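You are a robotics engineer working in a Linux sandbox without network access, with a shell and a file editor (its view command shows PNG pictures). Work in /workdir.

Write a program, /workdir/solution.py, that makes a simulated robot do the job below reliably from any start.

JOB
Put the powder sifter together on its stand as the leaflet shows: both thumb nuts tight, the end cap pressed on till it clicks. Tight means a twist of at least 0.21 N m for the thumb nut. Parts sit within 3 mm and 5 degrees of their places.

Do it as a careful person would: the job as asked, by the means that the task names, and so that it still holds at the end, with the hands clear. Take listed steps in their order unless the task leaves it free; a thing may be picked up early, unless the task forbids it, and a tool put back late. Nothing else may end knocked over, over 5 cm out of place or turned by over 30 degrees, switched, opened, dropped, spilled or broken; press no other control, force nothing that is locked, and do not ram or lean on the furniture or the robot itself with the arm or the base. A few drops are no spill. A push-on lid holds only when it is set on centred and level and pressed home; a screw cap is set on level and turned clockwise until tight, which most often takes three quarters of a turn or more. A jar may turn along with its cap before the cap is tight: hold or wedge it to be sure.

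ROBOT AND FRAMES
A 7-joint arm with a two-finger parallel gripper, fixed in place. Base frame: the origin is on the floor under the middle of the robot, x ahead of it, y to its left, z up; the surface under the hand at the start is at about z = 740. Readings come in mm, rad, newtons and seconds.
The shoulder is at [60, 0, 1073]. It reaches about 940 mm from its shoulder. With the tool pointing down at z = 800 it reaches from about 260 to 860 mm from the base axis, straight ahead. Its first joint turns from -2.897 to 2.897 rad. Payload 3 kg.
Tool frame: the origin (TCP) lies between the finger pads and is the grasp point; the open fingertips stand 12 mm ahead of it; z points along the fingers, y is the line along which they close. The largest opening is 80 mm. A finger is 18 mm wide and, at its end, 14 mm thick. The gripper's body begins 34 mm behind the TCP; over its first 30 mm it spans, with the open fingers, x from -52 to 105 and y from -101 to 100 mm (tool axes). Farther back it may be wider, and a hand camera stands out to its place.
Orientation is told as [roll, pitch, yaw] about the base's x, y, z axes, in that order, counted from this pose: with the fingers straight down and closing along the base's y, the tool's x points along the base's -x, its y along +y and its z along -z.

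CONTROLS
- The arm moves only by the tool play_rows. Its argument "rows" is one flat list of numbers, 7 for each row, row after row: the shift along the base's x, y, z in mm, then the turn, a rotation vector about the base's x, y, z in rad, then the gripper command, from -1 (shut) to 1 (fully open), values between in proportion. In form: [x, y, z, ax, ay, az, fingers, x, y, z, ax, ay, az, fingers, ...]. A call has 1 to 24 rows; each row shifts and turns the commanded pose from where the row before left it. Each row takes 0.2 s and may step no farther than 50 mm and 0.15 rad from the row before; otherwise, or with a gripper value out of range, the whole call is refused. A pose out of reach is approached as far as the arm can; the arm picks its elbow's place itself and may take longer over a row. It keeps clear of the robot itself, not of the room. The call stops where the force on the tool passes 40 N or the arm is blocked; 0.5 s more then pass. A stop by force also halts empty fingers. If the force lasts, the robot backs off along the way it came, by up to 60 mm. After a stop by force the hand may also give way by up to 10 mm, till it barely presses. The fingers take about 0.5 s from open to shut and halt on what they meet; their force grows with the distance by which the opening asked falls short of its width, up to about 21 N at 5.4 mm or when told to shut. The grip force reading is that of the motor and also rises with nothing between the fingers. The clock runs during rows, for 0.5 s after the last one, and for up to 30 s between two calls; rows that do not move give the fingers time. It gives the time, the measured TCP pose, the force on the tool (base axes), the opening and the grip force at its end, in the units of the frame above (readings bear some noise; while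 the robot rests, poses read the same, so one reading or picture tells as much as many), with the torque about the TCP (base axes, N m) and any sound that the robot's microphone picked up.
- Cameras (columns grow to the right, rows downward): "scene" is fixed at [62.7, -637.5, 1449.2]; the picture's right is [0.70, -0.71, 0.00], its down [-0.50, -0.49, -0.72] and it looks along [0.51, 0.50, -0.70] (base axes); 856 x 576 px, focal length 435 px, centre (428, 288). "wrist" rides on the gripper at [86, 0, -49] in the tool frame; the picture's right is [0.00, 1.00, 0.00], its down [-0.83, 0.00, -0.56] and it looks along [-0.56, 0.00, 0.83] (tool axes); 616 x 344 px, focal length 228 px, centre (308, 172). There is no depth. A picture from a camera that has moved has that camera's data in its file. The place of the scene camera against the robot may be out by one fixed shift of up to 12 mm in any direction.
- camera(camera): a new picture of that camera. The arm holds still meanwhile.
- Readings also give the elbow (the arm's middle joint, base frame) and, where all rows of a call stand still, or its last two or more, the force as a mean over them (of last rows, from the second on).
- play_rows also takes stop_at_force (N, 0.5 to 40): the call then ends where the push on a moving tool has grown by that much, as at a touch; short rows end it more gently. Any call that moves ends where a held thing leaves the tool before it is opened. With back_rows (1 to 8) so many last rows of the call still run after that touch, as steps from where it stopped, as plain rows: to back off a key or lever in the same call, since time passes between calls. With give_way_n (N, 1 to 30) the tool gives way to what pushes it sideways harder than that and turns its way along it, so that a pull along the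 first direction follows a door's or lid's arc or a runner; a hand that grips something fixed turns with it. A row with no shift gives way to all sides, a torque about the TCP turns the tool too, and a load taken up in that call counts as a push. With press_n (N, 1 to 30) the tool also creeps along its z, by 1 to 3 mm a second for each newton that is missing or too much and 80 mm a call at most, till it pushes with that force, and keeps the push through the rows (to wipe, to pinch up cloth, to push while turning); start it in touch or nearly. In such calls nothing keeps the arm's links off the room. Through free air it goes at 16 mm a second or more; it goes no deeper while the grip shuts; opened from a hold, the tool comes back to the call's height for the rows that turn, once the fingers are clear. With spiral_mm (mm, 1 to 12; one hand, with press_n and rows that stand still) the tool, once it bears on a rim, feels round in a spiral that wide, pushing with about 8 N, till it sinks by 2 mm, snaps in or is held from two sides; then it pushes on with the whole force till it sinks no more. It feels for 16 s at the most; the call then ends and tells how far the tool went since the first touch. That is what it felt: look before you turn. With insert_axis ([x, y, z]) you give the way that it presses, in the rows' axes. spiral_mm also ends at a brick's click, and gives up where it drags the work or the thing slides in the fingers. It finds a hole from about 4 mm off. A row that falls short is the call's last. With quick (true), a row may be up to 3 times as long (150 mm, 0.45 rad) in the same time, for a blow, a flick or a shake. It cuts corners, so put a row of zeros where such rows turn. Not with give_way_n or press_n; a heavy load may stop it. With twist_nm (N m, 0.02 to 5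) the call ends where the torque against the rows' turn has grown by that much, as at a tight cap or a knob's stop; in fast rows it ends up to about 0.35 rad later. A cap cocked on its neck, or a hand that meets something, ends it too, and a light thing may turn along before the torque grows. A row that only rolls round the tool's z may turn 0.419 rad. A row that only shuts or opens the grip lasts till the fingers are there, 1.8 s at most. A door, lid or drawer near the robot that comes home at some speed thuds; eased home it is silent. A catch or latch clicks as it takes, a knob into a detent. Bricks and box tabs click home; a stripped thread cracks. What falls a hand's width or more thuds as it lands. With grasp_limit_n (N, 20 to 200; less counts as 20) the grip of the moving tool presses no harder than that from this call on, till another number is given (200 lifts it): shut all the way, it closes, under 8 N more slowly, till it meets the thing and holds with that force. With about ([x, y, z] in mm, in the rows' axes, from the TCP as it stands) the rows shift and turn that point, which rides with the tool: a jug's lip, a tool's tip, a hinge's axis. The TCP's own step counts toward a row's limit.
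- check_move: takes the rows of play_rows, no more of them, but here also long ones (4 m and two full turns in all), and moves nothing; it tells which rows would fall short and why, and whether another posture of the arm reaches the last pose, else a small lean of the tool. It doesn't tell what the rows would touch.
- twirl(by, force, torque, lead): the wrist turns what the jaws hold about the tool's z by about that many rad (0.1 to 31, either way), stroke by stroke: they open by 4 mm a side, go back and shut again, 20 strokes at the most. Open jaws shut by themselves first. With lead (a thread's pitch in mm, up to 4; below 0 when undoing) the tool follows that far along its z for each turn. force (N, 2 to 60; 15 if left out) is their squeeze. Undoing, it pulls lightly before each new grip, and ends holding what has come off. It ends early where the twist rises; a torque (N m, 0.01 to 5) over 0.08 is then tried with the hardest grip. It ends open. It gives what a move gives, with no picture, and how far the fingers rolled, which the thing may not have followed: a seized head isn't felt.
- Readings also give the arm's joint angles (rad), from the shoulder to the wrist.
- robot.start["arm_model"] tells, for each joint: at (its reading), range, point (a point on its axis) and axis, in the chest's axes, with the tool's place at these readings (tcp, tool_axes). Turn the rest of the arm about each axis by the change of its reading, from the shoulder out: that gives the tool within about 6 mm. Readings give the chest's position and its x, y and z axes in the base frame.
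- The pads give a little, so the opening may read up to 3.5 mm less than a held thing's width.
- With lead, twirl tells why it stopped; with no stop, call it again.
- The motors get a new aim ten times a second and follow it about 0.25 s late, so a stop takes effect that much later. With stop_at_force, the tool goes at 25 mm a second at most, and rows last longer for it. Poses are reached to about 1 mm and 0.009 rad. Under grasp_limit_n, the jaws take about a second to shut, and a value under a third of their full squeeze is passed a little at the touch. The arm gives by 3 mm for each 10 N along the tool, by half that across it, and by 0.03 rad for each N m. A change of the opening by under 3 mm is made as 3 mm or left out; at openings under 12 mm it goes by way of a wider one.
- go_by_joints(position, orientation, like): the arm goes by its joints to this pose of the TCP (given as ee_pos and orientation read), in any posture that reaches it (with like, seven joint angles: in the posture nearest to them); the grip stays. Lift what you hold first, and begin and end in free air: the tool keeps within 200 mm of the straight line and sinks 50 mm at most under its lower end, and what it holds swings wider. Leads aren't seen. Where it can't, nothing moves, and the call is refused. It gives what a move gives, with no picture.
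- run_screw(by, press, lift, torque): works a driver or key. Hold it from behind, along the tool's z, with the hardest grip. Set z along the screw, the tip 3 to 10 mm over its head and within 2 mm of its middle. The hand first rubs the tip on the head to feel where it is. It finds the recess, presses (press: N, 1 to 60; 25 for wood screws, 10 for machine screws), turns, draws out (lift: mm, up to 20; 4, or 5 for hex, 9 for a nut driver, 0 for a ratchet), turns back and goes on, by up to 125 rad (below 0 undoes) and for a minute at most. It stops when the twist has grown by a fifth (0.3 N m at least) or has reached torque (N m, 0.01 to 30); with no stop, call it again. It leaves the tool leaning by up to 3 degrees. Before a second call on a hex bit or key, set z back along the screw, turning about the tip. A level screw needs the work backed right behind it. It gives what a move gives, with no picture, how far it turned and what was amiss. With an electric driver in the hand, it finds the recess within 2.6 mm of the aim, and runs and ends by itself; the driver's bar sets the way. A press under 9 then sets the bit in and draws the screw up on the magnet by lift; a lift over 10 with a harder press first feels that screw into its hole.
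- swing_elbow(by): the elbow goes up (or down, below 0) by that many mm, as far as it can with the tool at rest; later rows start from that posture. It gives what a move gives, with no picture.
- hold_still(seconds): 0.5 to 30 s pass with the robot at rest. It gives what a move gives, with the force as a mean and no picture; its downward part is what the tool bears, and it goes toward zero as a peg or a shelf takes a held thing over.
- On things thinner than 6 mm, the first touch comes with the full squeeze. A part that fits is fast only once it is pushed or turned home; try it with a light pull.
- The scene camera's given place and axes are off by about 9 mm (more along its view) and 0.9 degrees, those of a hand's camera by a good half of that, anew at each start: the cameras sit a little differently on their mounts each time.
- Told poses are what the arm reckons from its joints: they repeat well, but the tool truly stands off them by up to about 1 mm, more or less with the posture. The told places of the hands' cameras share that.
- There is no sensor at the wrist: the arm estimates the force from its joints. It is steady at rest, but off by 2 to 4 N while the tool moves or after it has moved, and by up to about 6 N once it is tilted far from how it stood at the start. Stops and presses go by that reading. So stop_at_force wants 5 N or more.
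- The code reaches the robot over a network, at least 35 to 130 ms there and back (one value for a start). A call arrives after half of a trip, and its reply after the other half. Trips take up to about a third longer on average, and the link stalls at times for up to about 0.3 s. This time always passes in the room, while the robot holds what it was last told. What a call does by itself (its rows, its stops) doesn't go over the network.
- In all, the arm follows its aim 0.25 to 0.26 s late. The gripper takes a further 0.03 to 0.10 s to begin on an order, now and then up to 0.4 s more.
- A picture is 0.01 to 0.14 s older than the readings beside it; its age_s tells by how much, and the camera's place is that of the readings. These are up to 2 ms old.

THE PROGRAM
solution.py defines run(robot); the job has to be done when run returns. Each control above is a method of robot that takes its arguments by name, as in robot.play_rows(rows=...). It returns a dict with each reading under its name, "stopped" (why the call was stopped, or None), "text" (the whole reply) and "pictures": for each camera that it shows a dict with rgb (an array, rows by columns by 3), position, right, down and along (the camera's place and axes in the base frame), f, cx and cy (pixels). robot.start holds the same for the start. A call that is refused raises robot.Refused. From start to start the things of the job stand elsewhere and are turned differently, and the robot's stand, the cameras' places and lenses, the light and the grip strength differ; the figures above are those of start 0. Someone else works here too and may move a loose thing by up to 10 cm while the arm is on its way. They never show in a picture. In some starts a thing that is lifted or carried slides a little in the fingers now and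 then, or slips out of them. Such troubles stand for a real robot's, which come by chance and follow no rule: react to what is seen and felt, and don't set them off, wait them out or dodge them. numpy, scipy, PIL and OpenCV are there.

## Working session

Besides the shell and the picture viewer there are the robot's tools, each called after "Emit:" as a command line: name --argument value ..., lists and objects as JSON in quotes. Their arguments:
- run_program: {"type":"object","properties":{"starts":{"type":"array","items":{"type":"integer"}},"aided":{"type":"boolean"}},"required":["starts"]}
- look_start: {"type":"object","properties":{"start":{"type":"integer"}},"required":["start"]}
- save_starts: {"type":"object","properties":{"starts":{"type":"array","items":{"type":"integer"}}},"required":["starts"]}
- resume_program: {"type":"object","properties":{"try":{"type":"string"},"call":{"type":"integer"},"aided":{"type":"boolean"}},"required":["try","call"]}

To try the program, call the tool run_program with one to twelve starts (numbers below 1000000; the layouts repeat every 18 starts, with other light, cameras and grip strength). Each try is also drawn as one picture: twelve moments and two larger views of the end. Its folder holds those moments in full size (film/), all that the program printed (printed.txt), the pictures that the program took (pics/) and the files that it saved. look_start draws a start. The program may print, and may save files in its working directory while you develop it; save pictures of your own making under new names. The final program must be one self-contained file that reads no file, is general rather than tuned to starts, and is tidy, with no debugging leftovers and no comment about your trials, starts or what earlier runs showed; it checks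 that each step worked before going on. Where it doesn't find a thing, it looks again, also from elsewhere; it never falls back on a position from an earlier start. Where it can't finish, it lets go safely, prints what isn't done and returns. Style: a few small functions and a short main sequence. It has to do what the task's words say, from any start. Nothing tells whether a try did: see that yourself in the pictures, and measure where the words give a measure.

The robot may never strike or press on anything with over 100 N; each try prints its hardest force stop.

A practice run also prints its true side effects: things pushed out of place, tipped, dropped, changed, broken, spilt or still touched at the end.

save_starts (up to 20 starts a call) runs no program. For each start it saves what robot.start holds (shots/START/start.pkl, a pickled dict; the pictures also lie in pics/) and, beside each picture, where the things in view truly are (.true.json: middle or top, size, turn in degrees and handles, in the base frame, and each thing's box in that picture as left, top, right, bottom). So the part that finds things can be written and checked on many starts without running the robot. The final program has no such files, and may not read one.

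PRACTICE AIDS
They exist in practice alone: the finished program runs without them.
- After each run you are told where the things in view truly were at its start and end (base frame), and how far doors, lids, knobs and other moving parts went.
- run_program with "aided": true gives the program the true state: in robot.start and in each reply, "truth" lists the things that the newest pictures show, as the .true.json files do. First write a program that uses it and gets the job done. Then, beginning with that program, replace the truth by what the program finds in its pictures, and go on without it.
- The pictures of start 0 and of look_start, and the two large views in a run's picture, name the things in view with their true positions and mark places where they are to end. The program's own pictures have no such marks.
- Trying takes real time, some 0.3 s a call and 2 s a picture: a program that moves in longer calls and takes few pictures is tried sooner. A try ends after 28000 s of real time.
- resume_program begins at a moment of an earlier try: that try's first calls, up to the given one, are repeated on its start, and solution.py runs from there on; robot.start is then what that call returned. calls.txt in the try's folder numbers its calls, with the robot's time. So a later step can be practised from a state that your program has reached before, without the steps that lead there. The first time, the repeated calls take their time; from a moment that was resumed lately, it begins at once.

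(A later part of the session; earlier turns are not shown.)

```bash
cd /workdir; cat dev/p5_job.py | head -520
```

```text
# ---------------------------------------------------------------- the leaflet's steps

def step(part, seat, entries, holds, on=None, x=0.0, proud=0.0):
    """One part's way from the table to its seat.

    seat, x: its place on the stand; entries: the heights above the seat at which it has to enter something;
    holds: where it can be gripped, best first; on: the part that it is centred on;
    proud: how far it stays above its seat till it is turned or pressed home.
    """
    return SimpleNamespace(part=part, seat=level(x, 0, seat), entries=entries, holds=holds, on=on, proud=proud)


def hold(at, width, ways=2, around=0.0):
    """A place for the TCP, what the opening reads there, and in how many ways the hand can be turned on it."""
    return [(level(yaw=around) @ level(*at, 2 * np.pi * way / ways), width) for way in range(ways)]


TIGHT = 0.21  # N m

STEPS = [
    step(CUP, 12, (6,), [hold((0, 0, 50), 53.5, 1)]),
    step(CRADLE, 105, (87, 59.5), [hold((0, 41.8, 14), 10.5, around=a) for a in (0, 0.3, -0.3, 0.6, -0.6)]),
    step(HOPPER, 88, (13.5,), [hold((0, 42, 64), 3.5)], on=CRADLE),
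    step(DISC, 120.5, (39.5,), [hold((0, 0, 30), 7.8, 1)]),
    step(PADDLE, 126, (32.5,), [hold((0, 0, 51.5), 9, 24)], on=DISC),
    step(BAR, 164.5, (32.5, 27.5, 24, 12), [hold((x, 0, 14), 23.8) for x in (0, 25, -25, 50, -50)]),
    step(NUT, 176.5, (15.5,), [hold((0, 0, 16), 27.8, 1)], x=-POST_X, proud=8),
    step(NUT, 176.5, (15.5,), [hold((0, 0, 16), 27.8, 1)], x=POST_X, proud=8),
    step(CRANK, 177, (20, 11.5), [hold((16, 0, 14), 21.8), hold((42, 0, 30), 15.5, 24)], on=BAR),
    step(CAP, 191, (7,), [hold((0, 0, 14), 17, 1)], on=CRANK, proud=1),
]


def turns(period):
    """The turns about z by multiples of period; by small steps if that is 0."""
    return [level(yaw=yaw) for yaw in np.arange(0, 2 * np.pi - 0.01, period or np.pi / 12)]


def grips(job):
    """The ways to hold the part, plainest first: the hand's pose in the part's frame, the openings and a cost."""
    found = [SimpleNamespace(pose=turn @ raised(T, 8 * abs(lean)) @ pose(turn=(0, lean, 0)), width=width,
                             opening=min(width + 20, 76), cost=8 * rank + 150 * abs(lean))
             for rank, ways in enumerate(job.holds) for T, width in ways for turn in turns(job.part.period)
             for lean in np.radians(span(28, 7))]
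    return sorted(found, key=lambda grip: grip.cost)


# ---------------------------------------------------------------- what lies where

# Where the camera looks when it searches the table: x and y from the stand, and the turn from straight on.
OUTLOOKS = [(-290, 20, 0), (0, 20, 0), (290, 20, 0), (330, 90, 2.0), (0, 110, 2.9), (-330, 90, -1.2),
            (-250, -110, 1.2), (0, -120, 0.4), (250, -110, -1.0)]


def thing(part, T):
    return SimpleNamespace(part=part, pose=T)


def footprint(item):
    return carry(item.pose, np.vstack([points for colour, points in item.part.patches if colour != "table"]))[:, :2]


def bounds(views, stand):
    """Points on what bounds the bare table: the leaning leaflet, the tubs and the wall behind the stand, and its two ends."""
    xs, ys = span(640, 10), np.arange(190, 620, 5)
    spots = carry(stand, grid(xs, ys, [0]))
    bare = np.max([sample(v.colour("table"), v.pixels(carry(inv(v.camera), spots))) for v in views], axis=0)
    _, labels, stats, _ = cv2.connectedComponentsWithStats((bare > 0.7).reshape(len(xs), -1).astype(np.uint8), connectivity=4)
    covered = (stats[labels, cv2.CC_STAT_AREA] < 200) | (labels == 0) | (ys > 500)
    feet = ys[cv2.morphologyEx(covered.astype(np.uint8), cv2.MORPH_OPEN, np.ones((5, 21))).argmax(1)]
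    back = [(x, min(y + 0.55 * z, 545), z) for x, y in zip(xs, feet) for z in range(0, 280, 10)]
    return carry(stand, np.vstack([back, grid(xs[[0, -1]], span(400, 20), np.arange(0, 600, 20))]))


def points_of(things):
    return np.vstack([carry(t.pose, t.part.cloud) for t in things])


class Bench:
    """What is known of the stand, the parts on it, the things around it and the load in the hand."""

    def __init__(self, hand):
        self.hand, self.loose, self.built, self.idle, self.load = hand, [], [], [], None
        guess = find_stand(hand)
        hand.unwind()
        self.stand, views = calibrate(hand, guess)
        self.backdrop = bounds(views + self.survey(), self.stand)

    def holding(self):
        return self.load is not None and self.hand.width > self.load.width - 2

    def fixed(self):
        return [thing(STAND, self.stand), *self.built]

    def things(self, but=None):
        return [t for t in self.fixed() + self.idle + self.loose if t is not but]

    def lacks(self, part):
        return sum(t.part is part for t in self.loose + self.built) < sum(job.part is part for job in STEPS)

    def forget(self, item):
        self.loose = [t for t in self.loose if t is not item]

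    def surroundings(self, at, things):
        """The points that a hand coming straight down to that place has to keep clear of."""
        points = np.vstack([self.backdrop] + [points_of(things) - drop * UP for drop in range(0, 200, 40)])
        return points[(norm(points[:, :2] - at[:2], axis=1) < 330) & (points[:, 2] > max(at[2] - 20, TABLE_Z - 5))]

    def vacant(self, new, but=None):
        """Whether no other known thing lies in that place."""
        return all(np.mean(norm(footprint(new)[:, None] - footprint(other), axis=2).min(1) < 12) < 0.25
                   for other in self.fixed() + self.loose if other is not but)

    def clear_spot(self, but=None):
        """The roomiest of some handy spots beside the stand."""
        spots = carry(self.stand, grid(np.r_[-400:-199:25, 200:401:25], span(100, 25), [0]))
        spots = spots[np.abs(norm((spots - SHOULDER)[:, :2], axis=1) - 550) < 130]
        return spots[norm(spots[:, None, :2] - points_of(self.things(but))[::3, :2], axis=2).min(1).argmax()]

    def look(self):
        carried = [thing(self.load.part, self.hand.pose @ self.load.held)] if self.load else []
        return self.hand.look([(t.part.shape, t.pose) for t in self.fixed() + carried])

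    def look_at(self, target, swing, distance):
        """A picture of target from that side, taken from higher up if things are in the hand's way."""
        goal = within_reach(looking_at(target, bearing(target) + swing, distance))
        for _ in range(12):
            if gaps(goal, 80, self.surroundings(goal[:3, 3], self.things())).min() < 25:
                goal = within_reach(raised(goal, 20))
        self.hand.fingers = 1.0
        self.travel(goal)
        return self.look()

    def travel(self, goal):
        """To goal, and again in the plain posture if an empty hand gets there with the upper arm wound up."""
        self.cross(goal)
        if self.load is None and abs(self.hand.reply["joint angles"][2]) > 1.3:
            self.hand.unwind()
            self.cross(goal)

    def cross(self, goal):
        """To goal, over the top of everything; a hand that leans far is carried upright."""
        way, points = [self.hand.pose, goal], points_of(self.things())
        a, b = (T[:2, 3] for T in way)
        share = np.clip((points[:, :2] - a) @ (b - a) / max(norm(b - a) ** 2, 1), 0, 1)
        near = norm(points[:, :2] - a - np.outer(share, b - a), axis=1) < 160
        if max(map(lean_of, way)) > 0.55:
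            way[1:1] = [level(*T[:3, 3], yaw_of(T)) for T in way]
        load = carry(self.load.held, self.load.part.cloud) if self.load else np.zeros((1, 3))
        below = max(10, *[-(load @ T[2, :3]).min() for T in way])
        height = max(points[near, 2].max(initial=TABLE_Z + 90) + 30 + below, goal[2, 3])
        stopped = self.hand.move(*[within_reach(raised(T, max(height - T[2, 3], 0))) for T in way], goal, stride=40)
        if stopped:
            raise Trouble(f"the arm was stopped on its way ({stopped})")
        self.hand.raise_elbow()

    def survey(self):
        """Looks over the table, from as many sides as it takes to see all the parts that are not yet fitted."""
        wanted, out = [job.part for job in STEPS[len(self.built):]], yaw_of(self.stand) + np.pi / 2
        views, found = [], [(0.35, t) for t in self.loose]
        self.hand.fingers = 1.0
        for x, y, swing in OUTLOOKS:
            self.travel(within_reach(looking_at(carry(self.stand, (x, y, 0)), out + swing, 400, np.radians(72))))
            views.append(self.look())
            found += [(score, thing(part, T)) for part in {p.name: p for p in wanted}.values()
                      for score, T in search(views[-1], part, self.stand[:3, 3], 620) if score > 0.25]
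            self.loose, sure = [], 0
            for score, new in sorted(found, key=lambda f: -f[0]):
                if self.lacks(new.part) and self.vacant(new):
                    new.score = score
                    self.loose.append(new)
                    sure += score > 0.5
            if len(views) >= 3 and sure == len(wanted):
                break
        note("survey", len(views), *[f"{t.part.name.split()[-1]}{t.pose[:2, 3].round()}{t.score:.2f}" for t in self.loose])
        return views

    def spot(self, view, item):
        """Finds the item in the picture, where it was or where someone may have put it; tells whether it is there."""
        around = np.r_[item.pose[:2, 3], self.stand[2, 3]]
        found = [(score - norm((T - item.pose)[:2, 3]) / 1000, T) for score, T in search(view, item.part, around, 130)
                 if self.vacant(thing(item.part, T), but=item)]
        T, share = fit_level([view], item.part, item.pose, reach=3)
        score, T = max(found + [(0.7 * share, T)], key=lambda f: f[0])
        if score > 0.33:
            turned = wrap(yaw_of(T) - yaw_of(item.pose), item.part.period) if item.part.period else 0.0
            item.pose = level(*T[:3, 3], yaw_of(item.pose) + turned)
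        return score > 0.33


# ---------------------------------------------------------------- picking up

def easiest(poses, width, points):
    """The least awkward of these hand poses, with its cost."""
    return min(((T, awkwardness(T, width, points)) for T in poses), key=lambda option: option[1])


def choose_grip(bench, job, item, things, seat=None):
    """The grip that is least awkward among those things, and at the seat if one is given; and its cost."""
    here = bench.surroundings(item.pose[:3, 3], things)
    there = None if seat is None else bench.surroundings(seat[:3, 3], things)
    best, lowest = None, np.inf
    for grip in grips(job):
        if grip.cost >= lowest:
            break
        cost = grip.cost + awkwardness(item.pose @ grip.pose, grip.opening, here)
        if cost < lowest and seat is not None:
            cost += easiest([seat @ turn @ grip.pose for turn in turns(job.part.period)], grip.width + 10, there)[1]
        if cost < lowest:
            best, lowest = grip, cost
    return best, lowest


def approach(bench, job, item, seat):
    """Brings the open fingers just over the item and returns the grip to take."""
    hand, part = bench.hand, job.part
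    for _ in range(4):
        planned = item.pose
        grip, cost = choose_grip(bench, job, item, bench.things(but=item), seat)
        if cost > 500:
            raise Trouble(f"the hand cannot get at the {part.name}")
        note("  grip", cost, grip.pose[:3, 3], "gaps", gaps(item.pose @ grip.pose, grip.opening, bench.surroundings(item.pose[:3, 3], bench.things(but=item))), "twist", twist_of(item.pose @ grip.pose), "lean", np.degrees(lean_of(grip.pose)), "stretch", stretch_of(item.pose @ grip.pose))
        hand.fingers = grip.opening / 40 - 1
        over = part.height - grip.pose[2, 3] + 12 + 10 * lean_of(grip.pose)
        bench.travel(within_reach(raised(planned @ grip.pose, over + 75)))
        far = bench.look()
        if not bench.spot(far, item):
            break
        for other in bench.loose:
            if other is not item and norm((other.pose - item.pose)[:2, 3]) < 200:
                was = other.pose
                bench.spot(far, other)
                if norm((other.pose - was)[:2, 3]) > 8: note("  NEIGHBOUR MOVED", other.part.name, (other.pose - was)[:2, 3])
        if norm(carry(item.pose, part.cloud) - carry(planned, part.cloud), axis=1).max() > 8:
            note("  MOVED", item.pose[:3, 3] - planned[:3, 3])
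            continue
        hand.move(within_reach(raised(item.pose @ grip.pose, over + 10)), stride=25)
        near = bench.look()
        T = fit_level([far, near], part, item.pose, reach=3, rise=0.7)[0]
        share = fit_level([near], part, T, reach=2)[1]
        note("  approach", T[:3, 3] - planned[:3, 3], T[:3, 3], share)
        if share > 0.4:
            item.pose = T
            return grip
    bench.forget(item)
    raise Trouble(f"the {part.name} is not where it was seen")


def sight_load(view, load):
    """Finds how the load lies in the fingers: as it was taken, sunk and tipped, or slid in any way.

    The unknowns are 6 numbers in the hand's frame, how far the load has sunk and its spin about its own axis.
    """
    def moved(x):
        return pose(x[:3] + x[6] * view.hand[2, :3], x[3:6]) @ load.taken @ level(yaw=x[7])

    def sweep(x, ahead=0.0, tip=0.0, sink=0.0, spin=0.0):
        xs = x + grid(span(ahead, 0.5), [0], [0], [0], span(tip, 0.02), [0], span(sink, 0.5), span(spin, 0.005))
        likely = likeness([view], load.part.shape, view.hand @ np.array([moved(x) for x in xs]), 1.5)
        return xs[(likely - np.abs(xs) @ (0.005, 0, 0, 0, 0.1, 0, 0, 0.1)).argmax()]

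    def fit(x, spread, reaches=(3, 2, 1.5, 1, 1, 1)):
        return refine(lambda x: [(view, load.part.shape, view.hand @ moved(x))], x, spread, reaches, np.zeros(8))[:2]

    firm, share = fit(np.zeros(8), (0.25, 0.6, 0.15, 0.003, 0.002, 0.01, 0.01, 1e-4))
    sunk, better = fit(sweep(np.zeros(8), tip=0.4, sink=14), (0.25, 0.6, 0.15, 0.003, 0.006, 0.01, 5, 1e-4))
    x, best = (sunk, better) if better > share + 0.1 else (firm, share)
    for start in (sunk, sweep(np.zeros(8), ahead=7, sink=10)) if max(share, better) < 0.75 else ():
        slid, better = fit(sweep(start, spin=0.15), (1, 1, 0.15, 0.03, 0.03, 0.01, 3, 0.03), (5, 3, 2, 1.5, 1, 1))
        if better > max(best + 0.12, 0.62):
            x, best = slid, better
    note("  held", x[[0, 1, 2, 6]], np.degrees(x[[3, 4, 5, 7]]), share, best, "" if x is firm else "SUNK" if x is sunk else "SLID")
    load.held = moved(x)
    if x is not firm:
        load.taken = load.held


def check_load(bench):
    """Makes sure that the load is still in the fingers and sees how it lies there; returns the picture."""
    if not bench.holding():
        note("  EMPTY", bench.hand.width, bench.hand.pose[:3, 3], bench.hand.reply["stopped"])
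        raise Trouble(f"the {bench.load.part.name} is not in the fingers")
    view = bench.look()
    sight_load(view, bench.load)
    return view


def take(bench, item, grip, goal):
    """Shuts the fingers on the item, which draws it to their middle, and lifts it."""
    hand = bench.hand
    hand.open(0)
    held = pose((0, (inv(goal) @ hand.pose)[1, 3], 0)) @ inv(hand.pose) @ item.pose
    bench.load = SimpleNamespace(part=item.part, width=grip.width, taken=held, held=held, home=item.pose)
    bench.forget(item)
    hand.slide([5, 10, 10, 10])
    check_load(bench)


def pick(bench, job, item, seat=None):
    """Takes the item off the table, in a grip that suits the seat."""
    hand, part = bench.hand, job.part
    grip = approach(bench, job, item, seat)
    goal = item.pose @ grip.pose
    hand.settle(raised(goal, hand.pose[2, 3] - goal[2, 3]), tries=3)
    if hand.slide([(goal[2, 3] - hand.pose[2, 3]) / 8] * 8, stop_at_force=10):
        bench.forget(item)
        raise Trouble(f"the fingers met something over the {part.name}")
    if part is PADDLE and not bench.idle:
        bench.idle.append(thing(BLOCK, item.pose))
    take(bench, item, grip, goal)


# ---------------------------------------------------------------- seating

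# Offsets that are tried in turn when a part does not go in.
NUDGES = [(0, 0), (0, 0), (1, 0), (-1, 0), (0, 1), (0, -1), (1.4, 1.4), (-1.4, -1.4), (1.4, -1.4), (-1.4, 1.4)]


def sight_stand_shift(bench, view):
    """The shift by which the picture shows the stand, and all on it, off its known place."""
    def shifted(x):
        return bench.stand @ level(*x) @ inv(bench.stand)

    x, share, _ = refine(lambda x: [(view, t.part.shape, shifted(x) @ t.pose) for t in bench.fixed()],
                         np.zeros(4), (1, 1, 0.3, 0.003))
    note("  drift", x[:3], np.degrees(x[3]), share)
    return shifted(x)


def sight_seat_shift(bench, job, view):
    """The same for the seat of a part, which follows the part that it is centred on."""
    shift = sight_stand_shift(bench, view)
    for base in (t for t in bench.built if t.part is job.on):
        x, share, _ = refine(lambda x: [(view, base.part.shape, level(*x) @ shift @ base.pose)], np.zeros(2), (0.5, 0.5))
        off = (level(*x) @ shift @ base.pose - shift @ bench.stand @ job.seat)[:2, 3]
        note("  base", x, share, bench.stand[:2, :2].T @ off)
        shift = level(*off) @ shift
    return shift


def lower(hand, height, entries):
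    """Lets the hand down by a little more than height, slowly past the entries, till it meets something."""
    steps = []
    while height > -3:
        steps.append(-1.0 if any(-2.5 < height - entry < 3 for entry in entries) else -2.5)
        height += steps[-1]
    return hand.slide(steps, stop_at_force=6)


def put(bench, places, entries, proud=0.0, sight=lambda view: np.eye(4)):
    """Carries the load to the handiest of these poses, lets it down and lets go; returns the pose."""
    hand, load = bench.hand, bench.load
    points = bench.surroundings(places[0][:3, 3], bench.things())
    goal, cost = easiest([T @ inv(load.held) for T in places], load.width + 10, points)
    note("  seating", cost, gaps(goal, load.width + 10, points), twist_of(goal))
    if cost > 500:
        raise Trouble(f"the {load.part.name} cannot be put in place in this grip")
    planned, height, hint = goal @ load.held, entries[0], np.zeros(3)
    bench.travel(raised(goal, height + 16))
    for nudge in NUDGES:
        place = sight(check_load(bench)) @ planned
        hand.settle(place @ pose(hint + (*nudge, height + 4)) @ inv(load.held))
        before = inv(place) @ hand.pose @ load.held
        stopped = lower(hand, before[2, 3], (*entries, proud))
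        note("  lowered", before[:3, 3], (inv(place) @ hand.pose @ load.held)[:3, 3], hand.force, (stopped or "no stop")[:50])
        check_load(bench)
        off = inv(place) @ hand.pose @ load.held
        if off[2, 3] < proud + 2.5 and norm(off[:2, 3]) < 3 and lean_of(off) < 0.06:
            hand.open(load.width + 10)
            bench.load = None
            return place
        note("  BLOCKED", off[:3, 3], np.degrees(lean_of(off)))
        guided = (off - before)[:3, 3] * (1, 1, 0)
        if norm(guided) > 0.7:
            hint = np.clip(off[:3, 3] * (1, 1, 0) + 0.5 * guided, -2.5, 2.5)
        height = min(off[2, 3] + load.part.radius * lean_of(off), entries[0] + 3)
        hand.slide([2, 3, 3])
    raise Trouble(f"the {load.part.name} does not go into its place")


def tighten(hand, job, seat):
    """Runs the nut down its stud, then turns it on with the hardest grip till the twist is well over the mark."""
    hand.open(42)
    hand.settle(level(*seat[:2, 3], seat[2, 3] + job.proud + job.part.height + 2, yaw_of(hand.pose)))
    note("  over", hand.pose[:3, 3] - seat[:3, 3])
    for _ in range(4):
        reply = hand.call("twirl", by=31, torque=TIGHT, lead=1.25)
        note("  twirl", reply["fingers rolled"], reply["strokes"], reply["stopped"], hand.pose[:3, 3] - seat[:3, 3], reply["orientation"])
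        if reply["stopped"]:
            break
    for _ in range(3):
        hand.settle(level(*seat[:2, 3], seat[2, 3] + job.part.height + 1, bearing(seat[:3, 3]) + 1.2))
        hand.open(0)
        twists, widths = [hand.reply["wrist_torque"][2]], []
        while len(twists) < 15 and max(twists) - twists[0] < 2.4 * TIGHT:
            hand.play([np.r_[0, 0, 0, 0, 0, -0.06]])
            twists.append(hand.reply["wrist_torque"][2])
            widths.append(hand.width)
        note("  twists", twists, widths, hand.reply["grip_force"])
        hand.open(42)
        rest = (twists[0] + hand.reply["wrist_torque"][2]) / 2
        note("  rest", hand.reply["wrist_torque"][2], max(twists) - rest)
        if max(twists) - rest > 1.4 * TIGHT:
            return
    raise Trouble("a thumb nut does not get tight")


def press(hand, job, seat):
    """Presses the cap home with the shut fingertips, harder and harder till it has clicked."""
    hand.slide([5, 10, 10])
    hand.open(0)
    hand.settle(level(*seat[:2, 3], seat[2, 3] + job.proud + job.part.height + 18, yaw_of(hand.pose)))
    note("  touch", hand.sounds, hand.slide([-1.5] * 10, stop_at_force=6), hand.pose[:3, 3] - seat[:3, 3], hand.force)
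    for force in (14, 20, 25, 30):
        hand.slide([0] * 4, press_n=force)
        note("  press", force, hand.pose[:3, 3] - seat[:3, 3], hand.force, hand.sounds)
        if "snap" in hand.sounds or "click" in hand.sounds:
            break
    else:
        raise Trouble("the end cap does not click")
    hand.slide([3, 5])
    hand.open(60)


def confirm(bench, job, seat):
    """Draws the hand back and checks in a picture, from another side if need be, that the part sits in its place."""
    hand = bench.hand
    hand.slide([5, 10, 15])
    for swing in (None, 1.2, 0.0):
        view = bench.look() if swing is None else bench.look_at(seat[:3, 3], swing, 220)
        shift = sight_stand_shift(bench, view)
        T, share = fit_level([view], job.part, seat, reach=3, rise=0.7)
        off = inv(shift @ bench.stand @ job.seat) @ T
        turned = wrap(yaw_of(off), job.part.period) if job.part.period else 0.0
        note("  rests", off[:3, 3], np.degrees(turned), share)
        if share > 0.4 and norm(off[:3, 3]) < 3 and abs(turned) < np.radians(4):
            bench.built.append(thing(job.part, inv(shift) @ T))
            return
    raise Trouble(f"the {job.part.name} does not sit in its place")


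# ---------------------------------------------------------------- parts that have fallen

# Holds that serve only to turn a part over.
SPARE_HOLDS = {
    CUP.name: [hold((0, 0, 14), 53.5, 1)],
    CRADLE.name: [hold((66, 0, 7), 23.4)],
    HOPPER.name: [hold((0, 0, 20), 70, 1)],
    CRANK.name: [hold((0, 21, 6), 64, around=-np.pi / 2)],
}


def stray_spots(bench, views, part):
    """Places on the table where the part's colours show and no known thing accounts for them, likeliest first."""
    xs, ys = span(640, 3), span(330, 3)
    spots = carry(bench.stand, grid(xs, ys, [np.ptp(part.cloud, axis=0).min() / 2.5]))
    tallies = np.zeros((3, len(spots)))
    for view in views:
        free = np.ones(view.rgb.shape[:2], np.float32)
        for t in bench.loose + bench.idle + bench.built:
            cv2.fillConvexPoly(free, cv2.convexHull(view.pixels(carry(inv(view.camera) @ t.pose, t.part.cloud)).astype(np.int32)), 0)
        own = np.max([view.colour(colour) for colour, _ in part.patches if colour != "table"], axis=0)
        masks = np.dstack([free, free * own, free * view.colour("table")])
        tallies += sample(masks, view.pixels(carry(inv(view.camera), spots))).T * view.clear(spots)
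    looks, own, bare = tallies.reshape(3, len(xs), -1)
    blobs = cv2.morphologyEx((own > 0.45 * looks + 0.1).astype(np.uint8), cv2.MORPH_CLOSE, np.ones((5, 5)))
    _, _, stats, middles = cv2.connectedComponentsWithStats(blobs)
    bare = cv2.blur(bare, (45, 45)) / cv2.blur(looks + 1e-3, (45, 45))
    found = []
    for area, (column, row) in zip(9 * stats[1:, cv2.CC_STAT_AREA], np.round(middles[1:]).astype(int)):
        full = np.prod(np.sort(np.ptp(part.cloud, axis=0))[1:]) * 0.5
        found.append((bare[row, column] * min(area / full, full / area) ** 0.5, carry(bench.stand, (xs[row], ys[column], 0))))
    found = sorted((f for f in found if 200 < norm((f[1] - SHOULDER)[:2]) < 860), key=lambda f: -f[0])[:4]
    note("  strays", part.name, *[f"{spot[:2].round()}{score:.2f}" for score, spot in found])
    return [spot for score, spot in found if score > 0.12]


def inspect(bench, part, spots):
    """Looks at these spots from three sides each till the part is plainly seen; returns its likeliest pose."""
    found = []
    for spot in spots:
        views = [bench.look_at(spot, swing, 170 + part.radius) for swing in (2.9, 0.8, -1.3)]
        found.append(fit_fallen(views, part, spot))
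        note("  inspected", part.name, found[-1][0][:3, 3], np.degrees(lean_of(found[-1][0])), found[-1][1])
        if found[-1][1] > 0.58:
            break
    T, share = max(found, key=lambda f: f[1], default=(None, 0))
    if share < 0.45:
        raise Trouble(f"the {part.name} is not to be seen")
    return T


def stands(item):
    height = item.pose[2, 3] - TABLE_Z
    return lean_of(item.pose) < 0.05 and min(abs(height), abs(height - item.part.foot)) < 3.5


def clear_of_table(T, opening):
    """The hand pose, raised if need be till the fingertips are just clear of the table."""
    return raised(T, max(TABLE_Z + 2.5 - T[2, 3] + np.abs(T[2, :3]) @ (9, opening / 2 + 14, 12), 0))


def choose_turn(bench, job, item, spot):
    """The grip on a fallen part, and the hand's pose at the spot, that together bring it nearest to upright."""
    part, here = item.part, bench.surroundings(item.pose[:3, 3], bench.things(but=item))
    here, options = np.vstack([here, points_of([item])]), []
    for rank, ways in enumerate(job.holds + SPARE_HOLDS.get(part.name, [])):
        for (T, width), turn, lean in product(ways, turns(part.period), span(np.pi, 0.07)):
            opening = min(width + 20, 80)
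            goal = item.pose @ turn @ raised(T, min(part.height - 5 - T[2, 3], 0)) @ pose(turn=(0, lean, 0)) @ pose(5 * UP)
            if lean_of(goal) < 1.2 and abs(goal[2, 1]) < 0.3:
                goal = clear_of_table(goal, opening)
                cost = 8 * rank + 300 * goal[2, 1] ** 2 + 30 * lean_of(goal) + awkwardness(goal, opening, here)
                options.append((cost, SimpleNamespace(pose=inv(item.pose) @ goal, width=width, opening=opening)))
    best = (np.inf, None, None)
    for (cost, grip), lean in product([option for option in options if option[0] < 500], span(1.0, 0.05)):
        askew = level(*spot, bearing(spot) + np.pi / 2 - 0.5 * np.sign(lean))
        T = resting(part, askew @ pose(turn=(0, lean, 0)) @ inv(grip.pose), spot[2] + 1)
```

```bash
cd /workdir; sed -n 520,700p dev/p5_job.py; cat dev/plan_test.py; cat dev/rec.py; cat dev/x_quick.py; cat dev/sum.sh
```

```text
        T = resting(part, askew @ pose(turn=(0, lean, 0)) @ inv(grip.pose), spot[2] + 1)
        release = clear_of_table(raised(T, 6 * min(lean_of(T), 1)) @ grip.pose, grip.opening)
        best = min(best, (cost + awkwardness(release, grip.opening, np.zeros((0, 3))) + 1100 * lean_of(T), grip, release),
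                   key=lambda option: option[0])
    if best[0] > 1100 * lean_of(item.pose) + 400:
        raise Trouble(f"the hand cannot get at the fallen {part.name}")
    _, grip, release = best
    middle = pose(carry(release @ inv(grip.pose), part.cloud).mean(0) * (1, 1, 0))
    releases = [level(*spot[:2]) @ turn @ inv(middle) @ release for turn in turns(0)]
    if lean_of(release @ inv(grip.pose)) > 0.5:
        releases = [T for T in releases if abs(np.cos(twist_of(T))) < 0.55]
    note("  turn", best[0], "gaps", gaps(item.pose @ grip.pose, grip.opening, here), gaps(release, grip.opening, np.zeros((0, 3))), "leans", np.degrees(lean_of(item.pose @ grip.pose)), np.degrees(lean_of(release)), "left", np.degrees(lean_of(release @ inv(grip.pose))), "twist", twist_of(item.pose @ grip.pose), "width", grip.width)
    return grip, easiest(releases, grip.opening, bench.surroundings(spot, bench.things(but=item)))[0]


def stand_up(bench, job, item):
    """Takes a fallen part to a clear spot and lets it go there as upright as the hand can turn it; returns the spot."""
    hand, spot = bench.hand, bench.clear_spot(but=item)
    grip, release = choose_turn(bench, job, item, spot)
    hand.fingers = grip.opening / 40 - 1
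    bench.travel(item.pose @ grip.pose @ pose(50 * UP))
    item.pose, share = fit_free([bench.look()], item.part, item.pose, (1.5, 1.5, 0.3, 0.01, 0.01, 0.01))
    goal = clear_of_table(item.pose @ grip.pose, grip.opening)
    hand.settle(goal @ pose(35 * UP), tries=3)
    note("  over", share, (inv(goal) @ hand.pose)[:3, 3], np.degrees(turn_of(inv(goal) @ hand.pose)), hand.reply["joint angles"])
    if share < 0.35 or hand.move(goal, stride=4, stop_at_force=10):
        raise Trouble(f"the fingers do not get round the fallen {item.part.name}")
    take(bench, item, grip, goal)
    note("  taken", hand.width)
    bench.travel(raised(release, 20))
    hand.settle(raised(release, 20), tries=1)
    hand.move(release, stride=2.5, stop_at_force=6)
    note("  release", hand.width, (hand.pose - release)[:3, 3], hand.reply["stopped"])
    bench.load = None
    bench.loose.append(item)
    item.pose = release @ inv(grip.pose)
    hand.open(grip.opening)
    hand.move(hand.pose @ pose(50 * UP), stride=10)
    return spot


def topple(bench, item):
    """Tips the bar off its edge with a fingertip, to the side where there is more room; returns where it will lie."""
    hand, middle = bench.hand, carry(item.pose, (0, 0, 6))
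    points = bench.surroundings(middle, bench.things(but=item))
    poses = [level(*middle[:2], TABLE_Z + 30, yaw_of(item.pose) + way) @ level(x) for way in (0, np.pi) for x in (0, 30, -30)]
    start = easiest(poses, 80, points)[0]
    side = max((-1, 1), key=lambda side: norm(points - middle - 50 * side * start[:3, 1], axis=1).min(initial=99))
    hand.fingers = 30 / 40 - 1
    bench.travel(raised(start, 30))
    hand.move(start, start @ level(y=27 * side), stride=4, stop_at_force=10)
    hand.slide([10, 20, 20])
    return (middle + 18 * side * start[:3, 1]) * (1, 1, 0) + bench.stand[2, 3] * UP


def recover(bench, part):
    """Looks over the table afresh; if that part has gone astray, finds it however it lies and stands it up."""
    bench.loose = [t for t in bench.loose if stands(t)]
    job, known = next(job for job in STEPS if job.part is part), [t.pose for t in bench.loose if t.part is part]
    views, spots = bench.survey(), []
    for t in bench.loose:
        if t.part is part and all(norm((t.pose - T)[:2, 3]) > 8 for T in known):
            spots.append(np.r_[t.pose[:2, 3], bench.stand[2, 3]])
            bench.forget(t)
    while bench.lacks(part):
        seen = [spots.pop()] if spots else []
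        item = thing(part, inspect(bench, part, seen + stray_spots(bench, views, part)))
        bench.loose.append(item)
        for _ in range(4):
            if not stands(item):
                note("RIGHTING", part.name)
                on_edge = part is BAR and abs(item.pose[2, 1]) > 0.7
                item.pose = inspect(bench, part, [topple(bench, item) if on_edge else stand_up(bench, job, item)])
        if not stands(item):
            raise Trouble(f"the {part.name} does not stay upright")
        item.pose = level(*item.pose[:3, 3], yaw_of(item.pose))


# ---------------------------------------------------------------- the job

def set_down(bench, places):
    """Stands the load on the table, or the paddle on its peg, at the handiest of these poses."""
    part = bench.load.part
    bench.loose.append(thing(part, put(bench, places, (16,))))
    bench.hand.slide([5, 10, 20])


def make_room(bench):
    """Moves parts to a clear spot while that is easy, if they would be hard to fit from where they lie."""
    for index, job in list(enumerate(STEPS))[len(bench.built):]:
        earlier = STEPS[len(bench.built):index]
        for item in [t for t in bench.loose if t.part is job.part and t.part is not PADDLE]:
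            others = [t for t in bench.loose if t is not item and all(t.part is not e.part for e in earlier)]
            then = bench.fixed() + bench.idle + others + [thing(e.part, bench.stand @ e.seat) for e in earlier]
            cost = choose_grip(bench, job, item, then, bench.stand @ job.seat)[1]
            if cost > 170 and choose_grip(bench, job, item, bench.things(but=item))[1] < min(cost - 80, 170 if earlier else 500):
                note("MAKE ROOM", job.part.name, cost)
                pick(bench, job, item)
                set_down(bench, [pose(bench.clear_spot()) @ turn for turn in turns(0)])


def let_go(bench):
    """Puts the load back where it came from, or else down where the hand is, and lifts the open hand clear."""
    hand = bench.hand
    if bench.holding():
        hand.slide([5, 10, 20])
        if lean_of(bench.load.home) < 0.05:
            with suppress(Trouble):
                set_down(bench, [bench.load.home])
    if bench.holding():
        lower(hand, carry(hand.pose @ bench.load.held, bench.load.part.cloud)[:, 2].min() - bench.stand[2, 3], ())
    bench.load = None
    hand.open(hand.width + 10)
    hand.slide([10, 20, 30])


def seat_part(bench, job):
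    """Brings a part to its seat, and tries again after a fresh look round if something goes amiss."""
    seat, suspect = bench.stand @ job.seat, None
    for attempts_left in range(5, -1, -1):
        try:
            if suspect:
                recover(bench, suspect)
            if suspect or not bench.built:
                make_room(bench)
            item = next((t for t in bench.loose if t.part is job.part), None)
            if item is None:
                raise Trouble(f"the {job.part.name} is not to be seen")
            pick(bench, job, item, seat)
            bench.hand.sounds = ""
            return put(bench, [seat @ turn for turn in turns(job.part.period)], job.entries, job.proud,
                       lambda view: sight_seat_shift(bench, job, view))
        except Trouble as trouble:
            note("TROUBLE", trouble)
            if not attempts_left:
                raise
            suspect = bench.load.part if bench.load else job.part
            let_go(bench)


def run(robot):
    bench = None
    try:
        bench = Bench(Hand(robot))
        for job in STEPS:
            note(job.part.name)
            seat = seat_part(bench, job)
            if job.part is NUT:
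                tighten(bench.hand, job, seat)
            if job.part is CAP:
                press(bench.hand, job, seat)
            confirm(bench, job, seat)
        bench.hand.slide([30, 30, 30])
        print("The sifter is put together.")
    except (Trouble, robot.Refused) as trouble:
        left = [job.part.name for job in STEPS[len(bench.built) if bench else 0:]]
        print(f"Stopped: {trouble}. Not done: {', '.join(left)}.")
        if bench:
            let_go(bench)
exec(open('/workdir/dev/load.py').read())
if len(sys.argv)>2: exec(sys.argv[2])
_note=note; note=lambda *a: out.append(' '.join(f'{x:.0f}' if isinstance(x,float) else str(x) for x in a))
def pick(b,job,item):
    g,c=choose_grip(b,job,item,b.things(but=item)); out.append(f'(now {c:.0f} L{np.degrees(lean_of(g.pose)):.0f})'); b.forget(item); b.cur=item
    b.load=SimpleNamespace(part=item.part,held=inv(g.pose),width=g.width,home=item.pose)
def put(b,places,entries,*a):
    T,c=easiest([T@inv(b.load.held) for T in places],b.load.width+10,b.surroundings(places[0][:3,3],b.things())); T=T@b.load.held
    room=norm(carry(T,b.load.part.cloud)[:,None,:2]-points_of(b.things())[::2,:2],axis=2).min()
    out.append(f'to {carry(inv(b.stand),T[:3,3])[:2].round()} c{c:.0f} room {room:.0f}'); b.load=None; return T
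lay=pickle.load(open('dev/lay18.pkl','rb'))
for n in eval(sys.argv[1]):
    S,back,loose=lay[n]
    b=Bench.__new__(Bench); b.stand=S; b.built=[]; b.idle=[]; b.load=None; b.backdrop=back; b.barred=[]; b.hand=SimpleNamespace(slide=lambda *a:0)
    b.loose=[thing(KINDS[k],T) for k,T in loose]
    out=[]; t0=time.time(); make_room(b)
    for job in STEPS:
        item=next(t for t in b.loose if t.part is job.part)
        g,c=choose_grip(b,job,item,b.things(but=item),S@job.seat)
        if g is None: out.append('IMPOSSIBLE '+job.part.name)
        else:
            gp=gaps(item.pose@g.pose,g.opening,b.surroundings(item.pose[:3,3],b.things(but=item)))
            if c>45 or gp[1:].min()<10: out.append(f"{job.part.name.split()[-1]} c{c:.0f} L{np.degrees(lean_of(g.pose)):.0f} {gp.clip(-99,99).round().astype(int)}")
        b.forget(item); b.built.append(thing(job.part,S@job.seat))
        if job.part is PADDLE: b.idle.append(thing(BLOCK,item.pose))
    print(n,round(time.time()-t0),' | '.join(out).replace('  ',' '),flush=True)


# ---- dev recorder
import pickle as _pk, traceback as _tb, builtins as _b
REPLAY = None
_out = open('log.txt', 'w')
def print(*a): _b.print(*a, file=_out, flush=True)
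_recs = []
def note(*a):
    def f(v):
        if isinstance(v, (float, np.floating)): return f'{v:.2f}'
        if isinstance(v, (np.ndarray, list)): return '[' + ' '.join(f'{x:.1f}' if isinstance(v, np.ndarray) else f'{x:g}' for x in v) + ']'
        return str(v)
    print(f'{len(_recs[0].log) - 1:3d}' if _recs else '', *map(f, a))
import signal as _sig
def _bark(*a): raise RuntimeError('watchdog')
def _dog(t=240):
    try: _sig.signal(_sig.SIGVTALRM, _bark); _sig.setitimer(_sig.ITIMER_VIRTUAL, t)
    except Exception as e: print('no watchdog', e) if len(_recs[0].log) < 3 else None
class _Rec:
    def __init__(s, robot):
        s._r = robot; s.Refused = robot.Refused
        s.old = _pk.load(open('/workdir/runs/' + REPLAY[0] + '/rec.pkl', 'rb'))[:REPLAY[1] + 1] if REPLAY else []
        s.start = s.old[0][2] if REPLAY else robot.start; s.log = [('start', {}, s.start)]
    def __getattr__(s, name):
        def f(**kw):
            if len(s.log) < len(s.old):
                assert s.old[len(s.log)][0] == name, (len(s.log), name)
                r = s.old[len(s.log)][2]
            else: r = getattr(s._r, name)(**kw)
            s.log.append((name, kw, r)); _dog()
            if len(s.log) > 1500: raise RuntimeError('too many calls')
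            return r
        return f
_check_load = check_load
def check_load(bench):
    view = _check_load(bench); r = _recs[0].log[-1][2]; part = bench.load.part
    c = carry(view.hand @ bench.load.held, [(21 if part is CRANK else 0, 0, part.height / 2)])[0]
    ts = [t for t in r.get('truth') or [] if t['name'] == part.name]
    if ts:
        t = min(ts, key=lambda t: norm(t['centre'] - c)); note("    true-est (hand)", view.hand[:3, :3].T @ (t['centre'] - c), 'tilt', t.get('tilt'), 'est', np.degrees(lean_of(view.hand @ bench.load.held)))
    return view
_run = run
def run(robot):
    rec = _Rec(robot); _recs.append(rec)
    try: _run(rec)
    except Exception: print(_tb.format_exc())
    finally: _dog(0); _pk.dump(rec.log, open('rec.pkl', 'wb'))


def tighten(hand, job, seat): hand.open(42)
_confirm = confirm
def confirm(bench, job, seat):
    if job.part is NUT:
        bench.hand.slide([5, 10, 15]); bench.built.append(thing(NUT, raised(seat, 8)))
    else: _confirm(bench, job, seat)
_seat_part = seat_part
_let_go = let_go
def let_go(bench):
    lost = bench.load.part.name if bench.load and not bench.holding() else None
    _let_go(bench)
    if lost:
        r = bench.hand.robot.camera(camera="scene")
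        note("LOST", lost, str([t for t in r.get('truth') or [] if t['name'] == lost]))
#!/bin/bash
cd /workdir
for d in "$@"; do echo "== $d $(grep -c BLOCKED $d/log.txt) blocked; $(tail -1 $d/log.txt | cut -c1-120)"; awk '/^ *[0-9]+ (catch cup|hopper cradle|sifter hopper|sieve disc|sifter paddle|bridge bar|thumb nut|sifter crank|end cap)$/{p=$NF} /BLOCK|TROUBLE|MOVED|ROOM|EMPTY|LOST|Error|RIGHT/{print p,$0} /SLID|SUNK/{if ($(NF-1)-$(NF-2)>0.3) print p,$0}' $d/log.txt | sed 's/  */ /g' | cut -c1-${W:-170} | head -${N:-8}; done
```

```bash
cd /workdir; cat dev/p1_vision.py
```

```text
"""Assembles the powder sifter on its stand.

Every part has a small edge model. The models are fitted to the hand camera's pictures to calibrate
that camera, to find a part on the table, to see how it sits in the fingers and to check its seat.
Lengths are in mm, angles in rad; a pose is a 4 x 4 matrix.
"""
from contextlib import suppress
from itertools import product
from types import SimpleNamespace

import cv2
import numpy as np
from scipy.optimize import least_squares
from scipy.spatial.transform import Rotation

# ---------------------------------------------------------------- poses

UP = np.array([0.0, 0.0, 1.0])
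inv = np.linalg.inv
norm = np.linalg.norm


def pose(at=(0, 0, 0), turn=(0, 0, 0)):
    T = np.eye(4)
    T[:3, :3] = Rotation.from_rotvec(np.array(turn, float)).as_matrix()
    T[:3, 3] = at
    return T


def level(x=0.0, y=0.0, z=0.0, yaw=0.0):
    return pose((x, y, z), (0, 0, yaw))


def carry(T, points):
    return np.asarray(points, float) @ T[:3, :3].T + T[:3, 3]


def turn_of(T):
    return Rotation.from_matrix(T[:3, :3]).as_rotvec()


def yaw_of(T):
    return np.arctan2(T[1, 0], T[0, 0])


def lean_of(T):
    return np.arccos(np.clip(T[2, 2], -1, 1))


def wrap(angle, period=2 * np.pi):
    return (angle + period / 2) % period - period / 2


# ---------------------------------------------------------------- edge models

class Shape:
    """The edges that can be seen on a thing, and the surfaces that may hide them."""

    def __init__(self, spacing=2.0):
        self.spacing = spacing
        self.points, self.tangents = np.zeros((0, 3)), np.zeros((0, 3))
        self.cones, self.flanks, self.boxes = [], [], []

    def count(self, length):
        return max(2, int(round(length / self.spacing)))

    def add(self, points, tangents):
        self.points = np.vstack([self.points, points])
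        self.tangents = np.vstack([self.tangents, np.broadcast_to(tangents, points.shape)])
        return self

    def segment(self, a, b):
        a, b = np.array(a, float), np.array(b, float)
        n = self.count(norm(b - a))
        return a + np.outer((np.arange(n) + 0.5) / n, b - a), np.tile((b - a) / norm(b - a), (n, 1))

    def line(self, *corners):
        for a, b in zip(corners, corners[1:]):
            self.add(*self.segment(a, b))
        return self

    def ring(self, r, z, x=0.0, arc=(0, 2 * np.pi)):
        n = max(12, self.count(r * (arc[1] - arc[0])))
        a = arc[0] + (arc[1] - arc[0]) * (np.arange(n) + 0.5) / n
        return self.add(np.c_[x + r * np.cos(a), r * np.sin(a), np.full(n, z)], np.c_[-np.sin(a), np.cos(a), 0 * a])

    def lathe(self, profile, rings=(), flanks=(), x=0.0):
        """A turned solid; rings and flanks number the corners and the sides of its profile that show."""
        sides = [(x, *a, *b) for a, b in zip(profile, profile[1:])]
        self.cones += sides
        self.flanks += [sides[i] for i in flanks]
        for i in rings:
            self.ring(*profile[i], x)
        return self

    def box(self, low, high, edges=True):
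        self.boxes.append((np.array(low, float), np.array(high, float)))
        (x0, y0, z0), (x1, y1, z1) = low, high
        corners = [(x0, y0), (x1, y0), (x1, y1), (x0, y1)] if edges else []
        for a, b in zip(corners, corners[1:] + corners[:1]):
            self.line((*b, z0), (*a, z0), (*a, z1), (*b, z1))
        return self

    def outline(self, eye):
        """Points and tangents of all edges as seen from eye, hidden ones included."""
        found = [(self.points, self.tangents)]
        for x, r0, z0, r1, z1 in self.flanks:
            cos = (r0 + (r1 - r0) / (z1 - z0) * (eye[2] - z0)) / max(np.hypot(eye[0] - x, eye[1]), 1e-6)
            for side in (-1, 1) if abs(cos) < 0.97 else ():
                a = np.arctan2(eye[1], eye[0] - x) + side * np.arccos(cos)
                ends = [(x + r * np.cos(a), r * np.sin(a), z) for r, z in ((r0 + 0.01, z0), (r1 + 0.01, z1))]
                found.append(self.segment(*ends))
        return np.vstack([f[0] for f in found]), np.vstack([f[1] for f in found])

    def cloud(self):
        """Points on the edges and all round the flanks."""
        eyes = [(500 * np.cos(a), 500 * np.sin(a), 0) for a in np.arange(6) * np.pi / 6]
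        points = np.vstack([self.outline(eye)[0] for eye in eyes])
        return points[np.unique(np.round(points / 4), axis=0, return_index=True)[1]]

    def hides(self, points, eye):
        """Which points this shape hides from eye."""
        far = norm(eye - points, axis=1)
        d = (eye - points) / far[:, None] + 1e-9
        hidden = np.zeros(len(points), bool)
        for low, high in self.boxes:
            t0, t1 = (low + 0.05 - points) / d, (high - 0.05 - points) / d
            leave = np.minimum(np.maximum(t0, t1).min(1), far)
            hidden |= (np.minimum(t0, t1).max(1) < leave) & (leave > 0.3)
        for x, r0, z0, r1, z1 in self.cones:
            p = points - (x, 0, z0)
            if z0 == z1:
                t = -p[:, 2] / d[:, 2]
                r = norm(p[:, :2] + t[:, None] * d[:, :2], axis=1)
                hidden |= (t > 0.3) & (t < far) & (r > min(r0, r1)) & (r < max(r0, r1))
                continue
            k = (r1 - r0) / (z1 - z0)
            r = r0 + k * p[:, 2]
            a = (d[:, :2] ** 2).sum(1) - (k * d[:, 2]) ** 2
            b = (p[:, :2] * d[:, :2]).sum(1) - r * k * d[:, 2]
            square = b * b - a * ((p[:, :2] ** 2).sum(1) - r * r)
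            for sign in (-1, 1):
                t = (-b + sign * np.sqrt(np.abs(square))) / a
                along = (p[:, 2] + t * d[:, 2]) / (z1 - z0)
                hidden |= (square > 0) & (t > 0.3) & (t < far) & (along > 0) & (along < 1)
        return hidden


# ---------------------------------------------------------------- pictures and model fitting

# Colours as ranges of log(red / green), log(blue / green) and log(brightness), each less the table's own.
COLOURS = {
    "table": ((-0.05, -0.07, -0.8), (0.03, 0.06, 0.6)),
    "red": ((0.6, -0.2, -1.2), (1.8, 0.3, 0.5)),
    "blue": ((-0.6, 0.45, -1.2), (-0.1, 1.1, 0.5)),
    "yellow": ((0.28, -1.6, -0.3), (0.55, -0.6, 0.8)),
    "wood": ((0.32, -0.35, -0.6), (0.52, -0.08, 0.6)),
    "brass": ((0.24, -0.7, -0.8), (0.5, -0.15, 0.7)),
    "beige": ((0.18, -0.08, -1.2), (0.3, 0.07, 0.7)),
    "grey": ((0.1, 0.14, -1.8), (0.2, 0.28, 0.9)),
    "black": ((0.04, 0.12, -3.0), (0.22, 0.4, -0.15)),
}


def sample(image, uv):
    """The image at the pixel places uv (..., 2), interpolated."""
    flat = (uv.reshape(-1, 2) - 0.5).astype(np.float32)
    grid = np.resize(flat, (len(flat) // 1000 + 1, 1000, 2)) if len(flat) else np.zeros((1, 1, 2), np.float32)
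    values = cv2.remap(image, grid, None, cv2.INTER_LINEAR)
    return values.reshape(-1, *image.shape[2:])[:len(flat)].reshape(uv.shape[:-1] + image.shape[2:])


class View:
    """A picture, the camera's pose, and the things (shape, pose) that may stand in the way."""

    def __init__(self, picture):
        self.rgb = np.asarray(picture["rgb"])
        self.f, self.centre = picture["f"], np.array([picture["cx"], picture["cy"]])
        axes = Rotation.from_matrix(np.c_[picture["right"], picture["down"], picture["along"]])
        self.camera, self.screens = pose(picture["position"], axes.as_rotvec()), []
        gain = 125 / max(np.percentile(self.rgb, 60), 20)
        self.smooth = cv2.GaussianBlur(self.rgb.astype(np.float32) * np.float32(gain), (0, 0), 0.6)
        gx, gy = (cv2.Sobel(self.smooth, -1, *d, scale=1 / 8) for d in ((1, 0), (0, 1)))
        xx, yy, xy = (gx * gx).sum(2), (gy * gy).sum(2), (gx * gy).sum(2)
        self.grain = np.dstack([xx - yy, 2 * xy]) / (xx + yy + 40)[..., None]
        logs = np.log(cv2.GaussianBlur(self.rgb.astype(np.float32), (0, 0), 0.6) + 6)
        tint = np.dstack([logs[..., 0] - logs[..., 1], logs[..., 2] - logs[..., 1], logs.mean(2)])
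        green = (tint[..., 0] < -0.07) & (tint[..., 1] < -0.1) & (tint[..., 0] > -0.4)
        self.tint = tint - np.median(tint[green] if green.any() else tint.reshape(-1, 3), axis=0)

    def colour(self, name):
        """How well each pixel has that colour, from 0 to 1."""
        low, high = np.array(COLOURS[name], np.float32)
        off = np.maximum(np.maximum(low - self.tint, self.tint - high), 0) / np.array([0.04, 0.05, 0.15], np.float32)
        return np.exp(-0.5 * (off ** 2).sum(2))

    def pixels(self, points):
        """Pixel places of points given in the camera's own frame."""
        return self.centre + self.f * points[..., :2] / np.maximum(points[..., 2:], 1.0)

    def inside(self, uv, margin=3):
        return np.all((uv > margin) & (uv < np.array(self.rgb.shape[1::-1]) - margin), axis=-1)

    def clear(self, points, own=None):
        """Which points (base frame) are in the picture and not behind a screen other than their own shape."""
        seen = self.inside(self.pixels(carry(inv(self.camera), points)))
        for shape, T in self.screens:
            if shape is not own:
                seen[seen] = ~shape.hides(carry(inv(T), points[seen]), carry(inv(T), self.camera[:3, 3]))
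        return seen

    def edges(self, shape, T):
        """The edge points of a shape at pose T that should show, with their normals in the picture."""
        local = inv(self.camera) @ T
        eye = inv(local)[:3, 3]
        points, tangents = shape.outline(eye)
        along = self.pixels(carry(local, points + 0.1 * tangents)) - self.pixels(carry(local, points))
        length = norm(along, axis=1)
        keep = self.clear(carry(T, points), shape) & ~shape.hides(points, eye)
        keep &= length > 0.025 * self.f / norm(points - eye, axis=1)
        return points[keep], along[keep][:, ::-1] * (1, -1) / length[keep, None]

    def match(self, uv, normals, reach):
        """Offset (px) along each normal to the likeliest edge of the picture, and that edge's strength (0 to 1)."""
        steps = np.arange(-np.ceil(reach * 3) - 3, np.ceil(reach * 3) + 3.5) / 2
        line = uv[:, None] + steps[:, None] * normals[:, None]
        aside = (normals[:, ::-1] * (1, -1))[:, None]
        profile = sum(sample(self.smooth, line + k * aside) for k in (-1, 0, 1)) / 3
        slope = norm(profile[:, 2:] - profile[:, :-2], axis=2)
        before, peak, after = slope[:, :-2], slope[:, 1:-1], slope[:, 2:]
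        offset = steps[2:-2] + 0.25 * (before - after) / np.minimum(before - 2 * peak + after, -1e-6)
        strength = ((peak >= before) & (peak > after)) * peak ** 2 / (peak ** 2 + 50)
        best = np.arange(len(uv)), np.argmax(strength * np.exp(-0.5 * (steps[2:-2] / reach) ** 2), axis=1)
        return np.where(strength[best] > 0, offset[best], 9.0), strength[best]


def refine(scene, x, spread, reaches=(3, 2, 1.5, 1, 1, 1), prior=None):
    """Fits the numbers x, known to within spread, so that the edges of scene(x) fall on the pictures' edges.

    scene(x) lists (view, shape, pose). Returns x, the share of the edges that was found, and x's scatter.
    """
    x, spread = np.array(x, float), np.array(spread, float)
    prior = x.copy() if prior is None else prior
    for reach in reaches:
        items = scene(x)
        nudged = [scene(x + step) for step in np.diag(spread * 1e-3)]
        hessian, pull, found = np.eye(len(x)), (prior - x) / spread, [np.zeros(0)]
        for i, (view, shape, T) in enumerate(items):
            points, normals = view.edges(shape, T)
            uv = view.pixels(carry(inv(view.camera) @ T, points))
            offset, strength = view.match(uv, normals, reach)
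            moved = [view.pixels(carry(inv(view.camera) @ other[i][2], points)) - uv for other in nudged]
            slopes = (np.array(moved) * normals).sum(2) * 1e3
            weight = 2 * strength / (1 + (offset / (0.6 * reach)) ** 2) ** 2
            hessian += (slopes * weight) @ slopes.T
            pull += slopes @ (weight * offset)
            found.append((np.abs(offset) < 0.8) & (strength > 0.25))
        x += spread * np.linalg.solve(hessian, pull)
    found = np.concatenate(found)
    return x, found.sum() / max(len(found), 30), spread * np.sqrt(np.diag(inv(hessian)))


def likeness(views, shape, poses, blur):
    """How well the shape's edges run along the pictures' edges, for each of many like poses."""
    total, count = np.zeros(len(poses)), np.zeros(len(poses))
    for view in views:
        points, normals = view.edges(shape, poses[len(poses) // 2])
        thin = slice(None, None, len(points) // 150 + 1)
        points, normals = points[thin], normals[thin]
        local = inv(view.camera) @ poses
        uv = view.pixels(points @ local[:, :3, :3].transpose(0, 2, 1) + local[:, None, :3, 3])
        wanted = np.c_[normals[:, 0] ** 2 - normals[:, 1] ** 2, 2 * normals[:, 0] * normals[:, 1]]
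        total += (sample(cv2.GaussianBlur(view.grain, (0, 0), blur), uv) * wanted).sum((1, 2))
        count += np.maximum(view.inside(uv, 0).sum(1), 0.7 * len(points))
    return total / np.maximum(count, 30)
```

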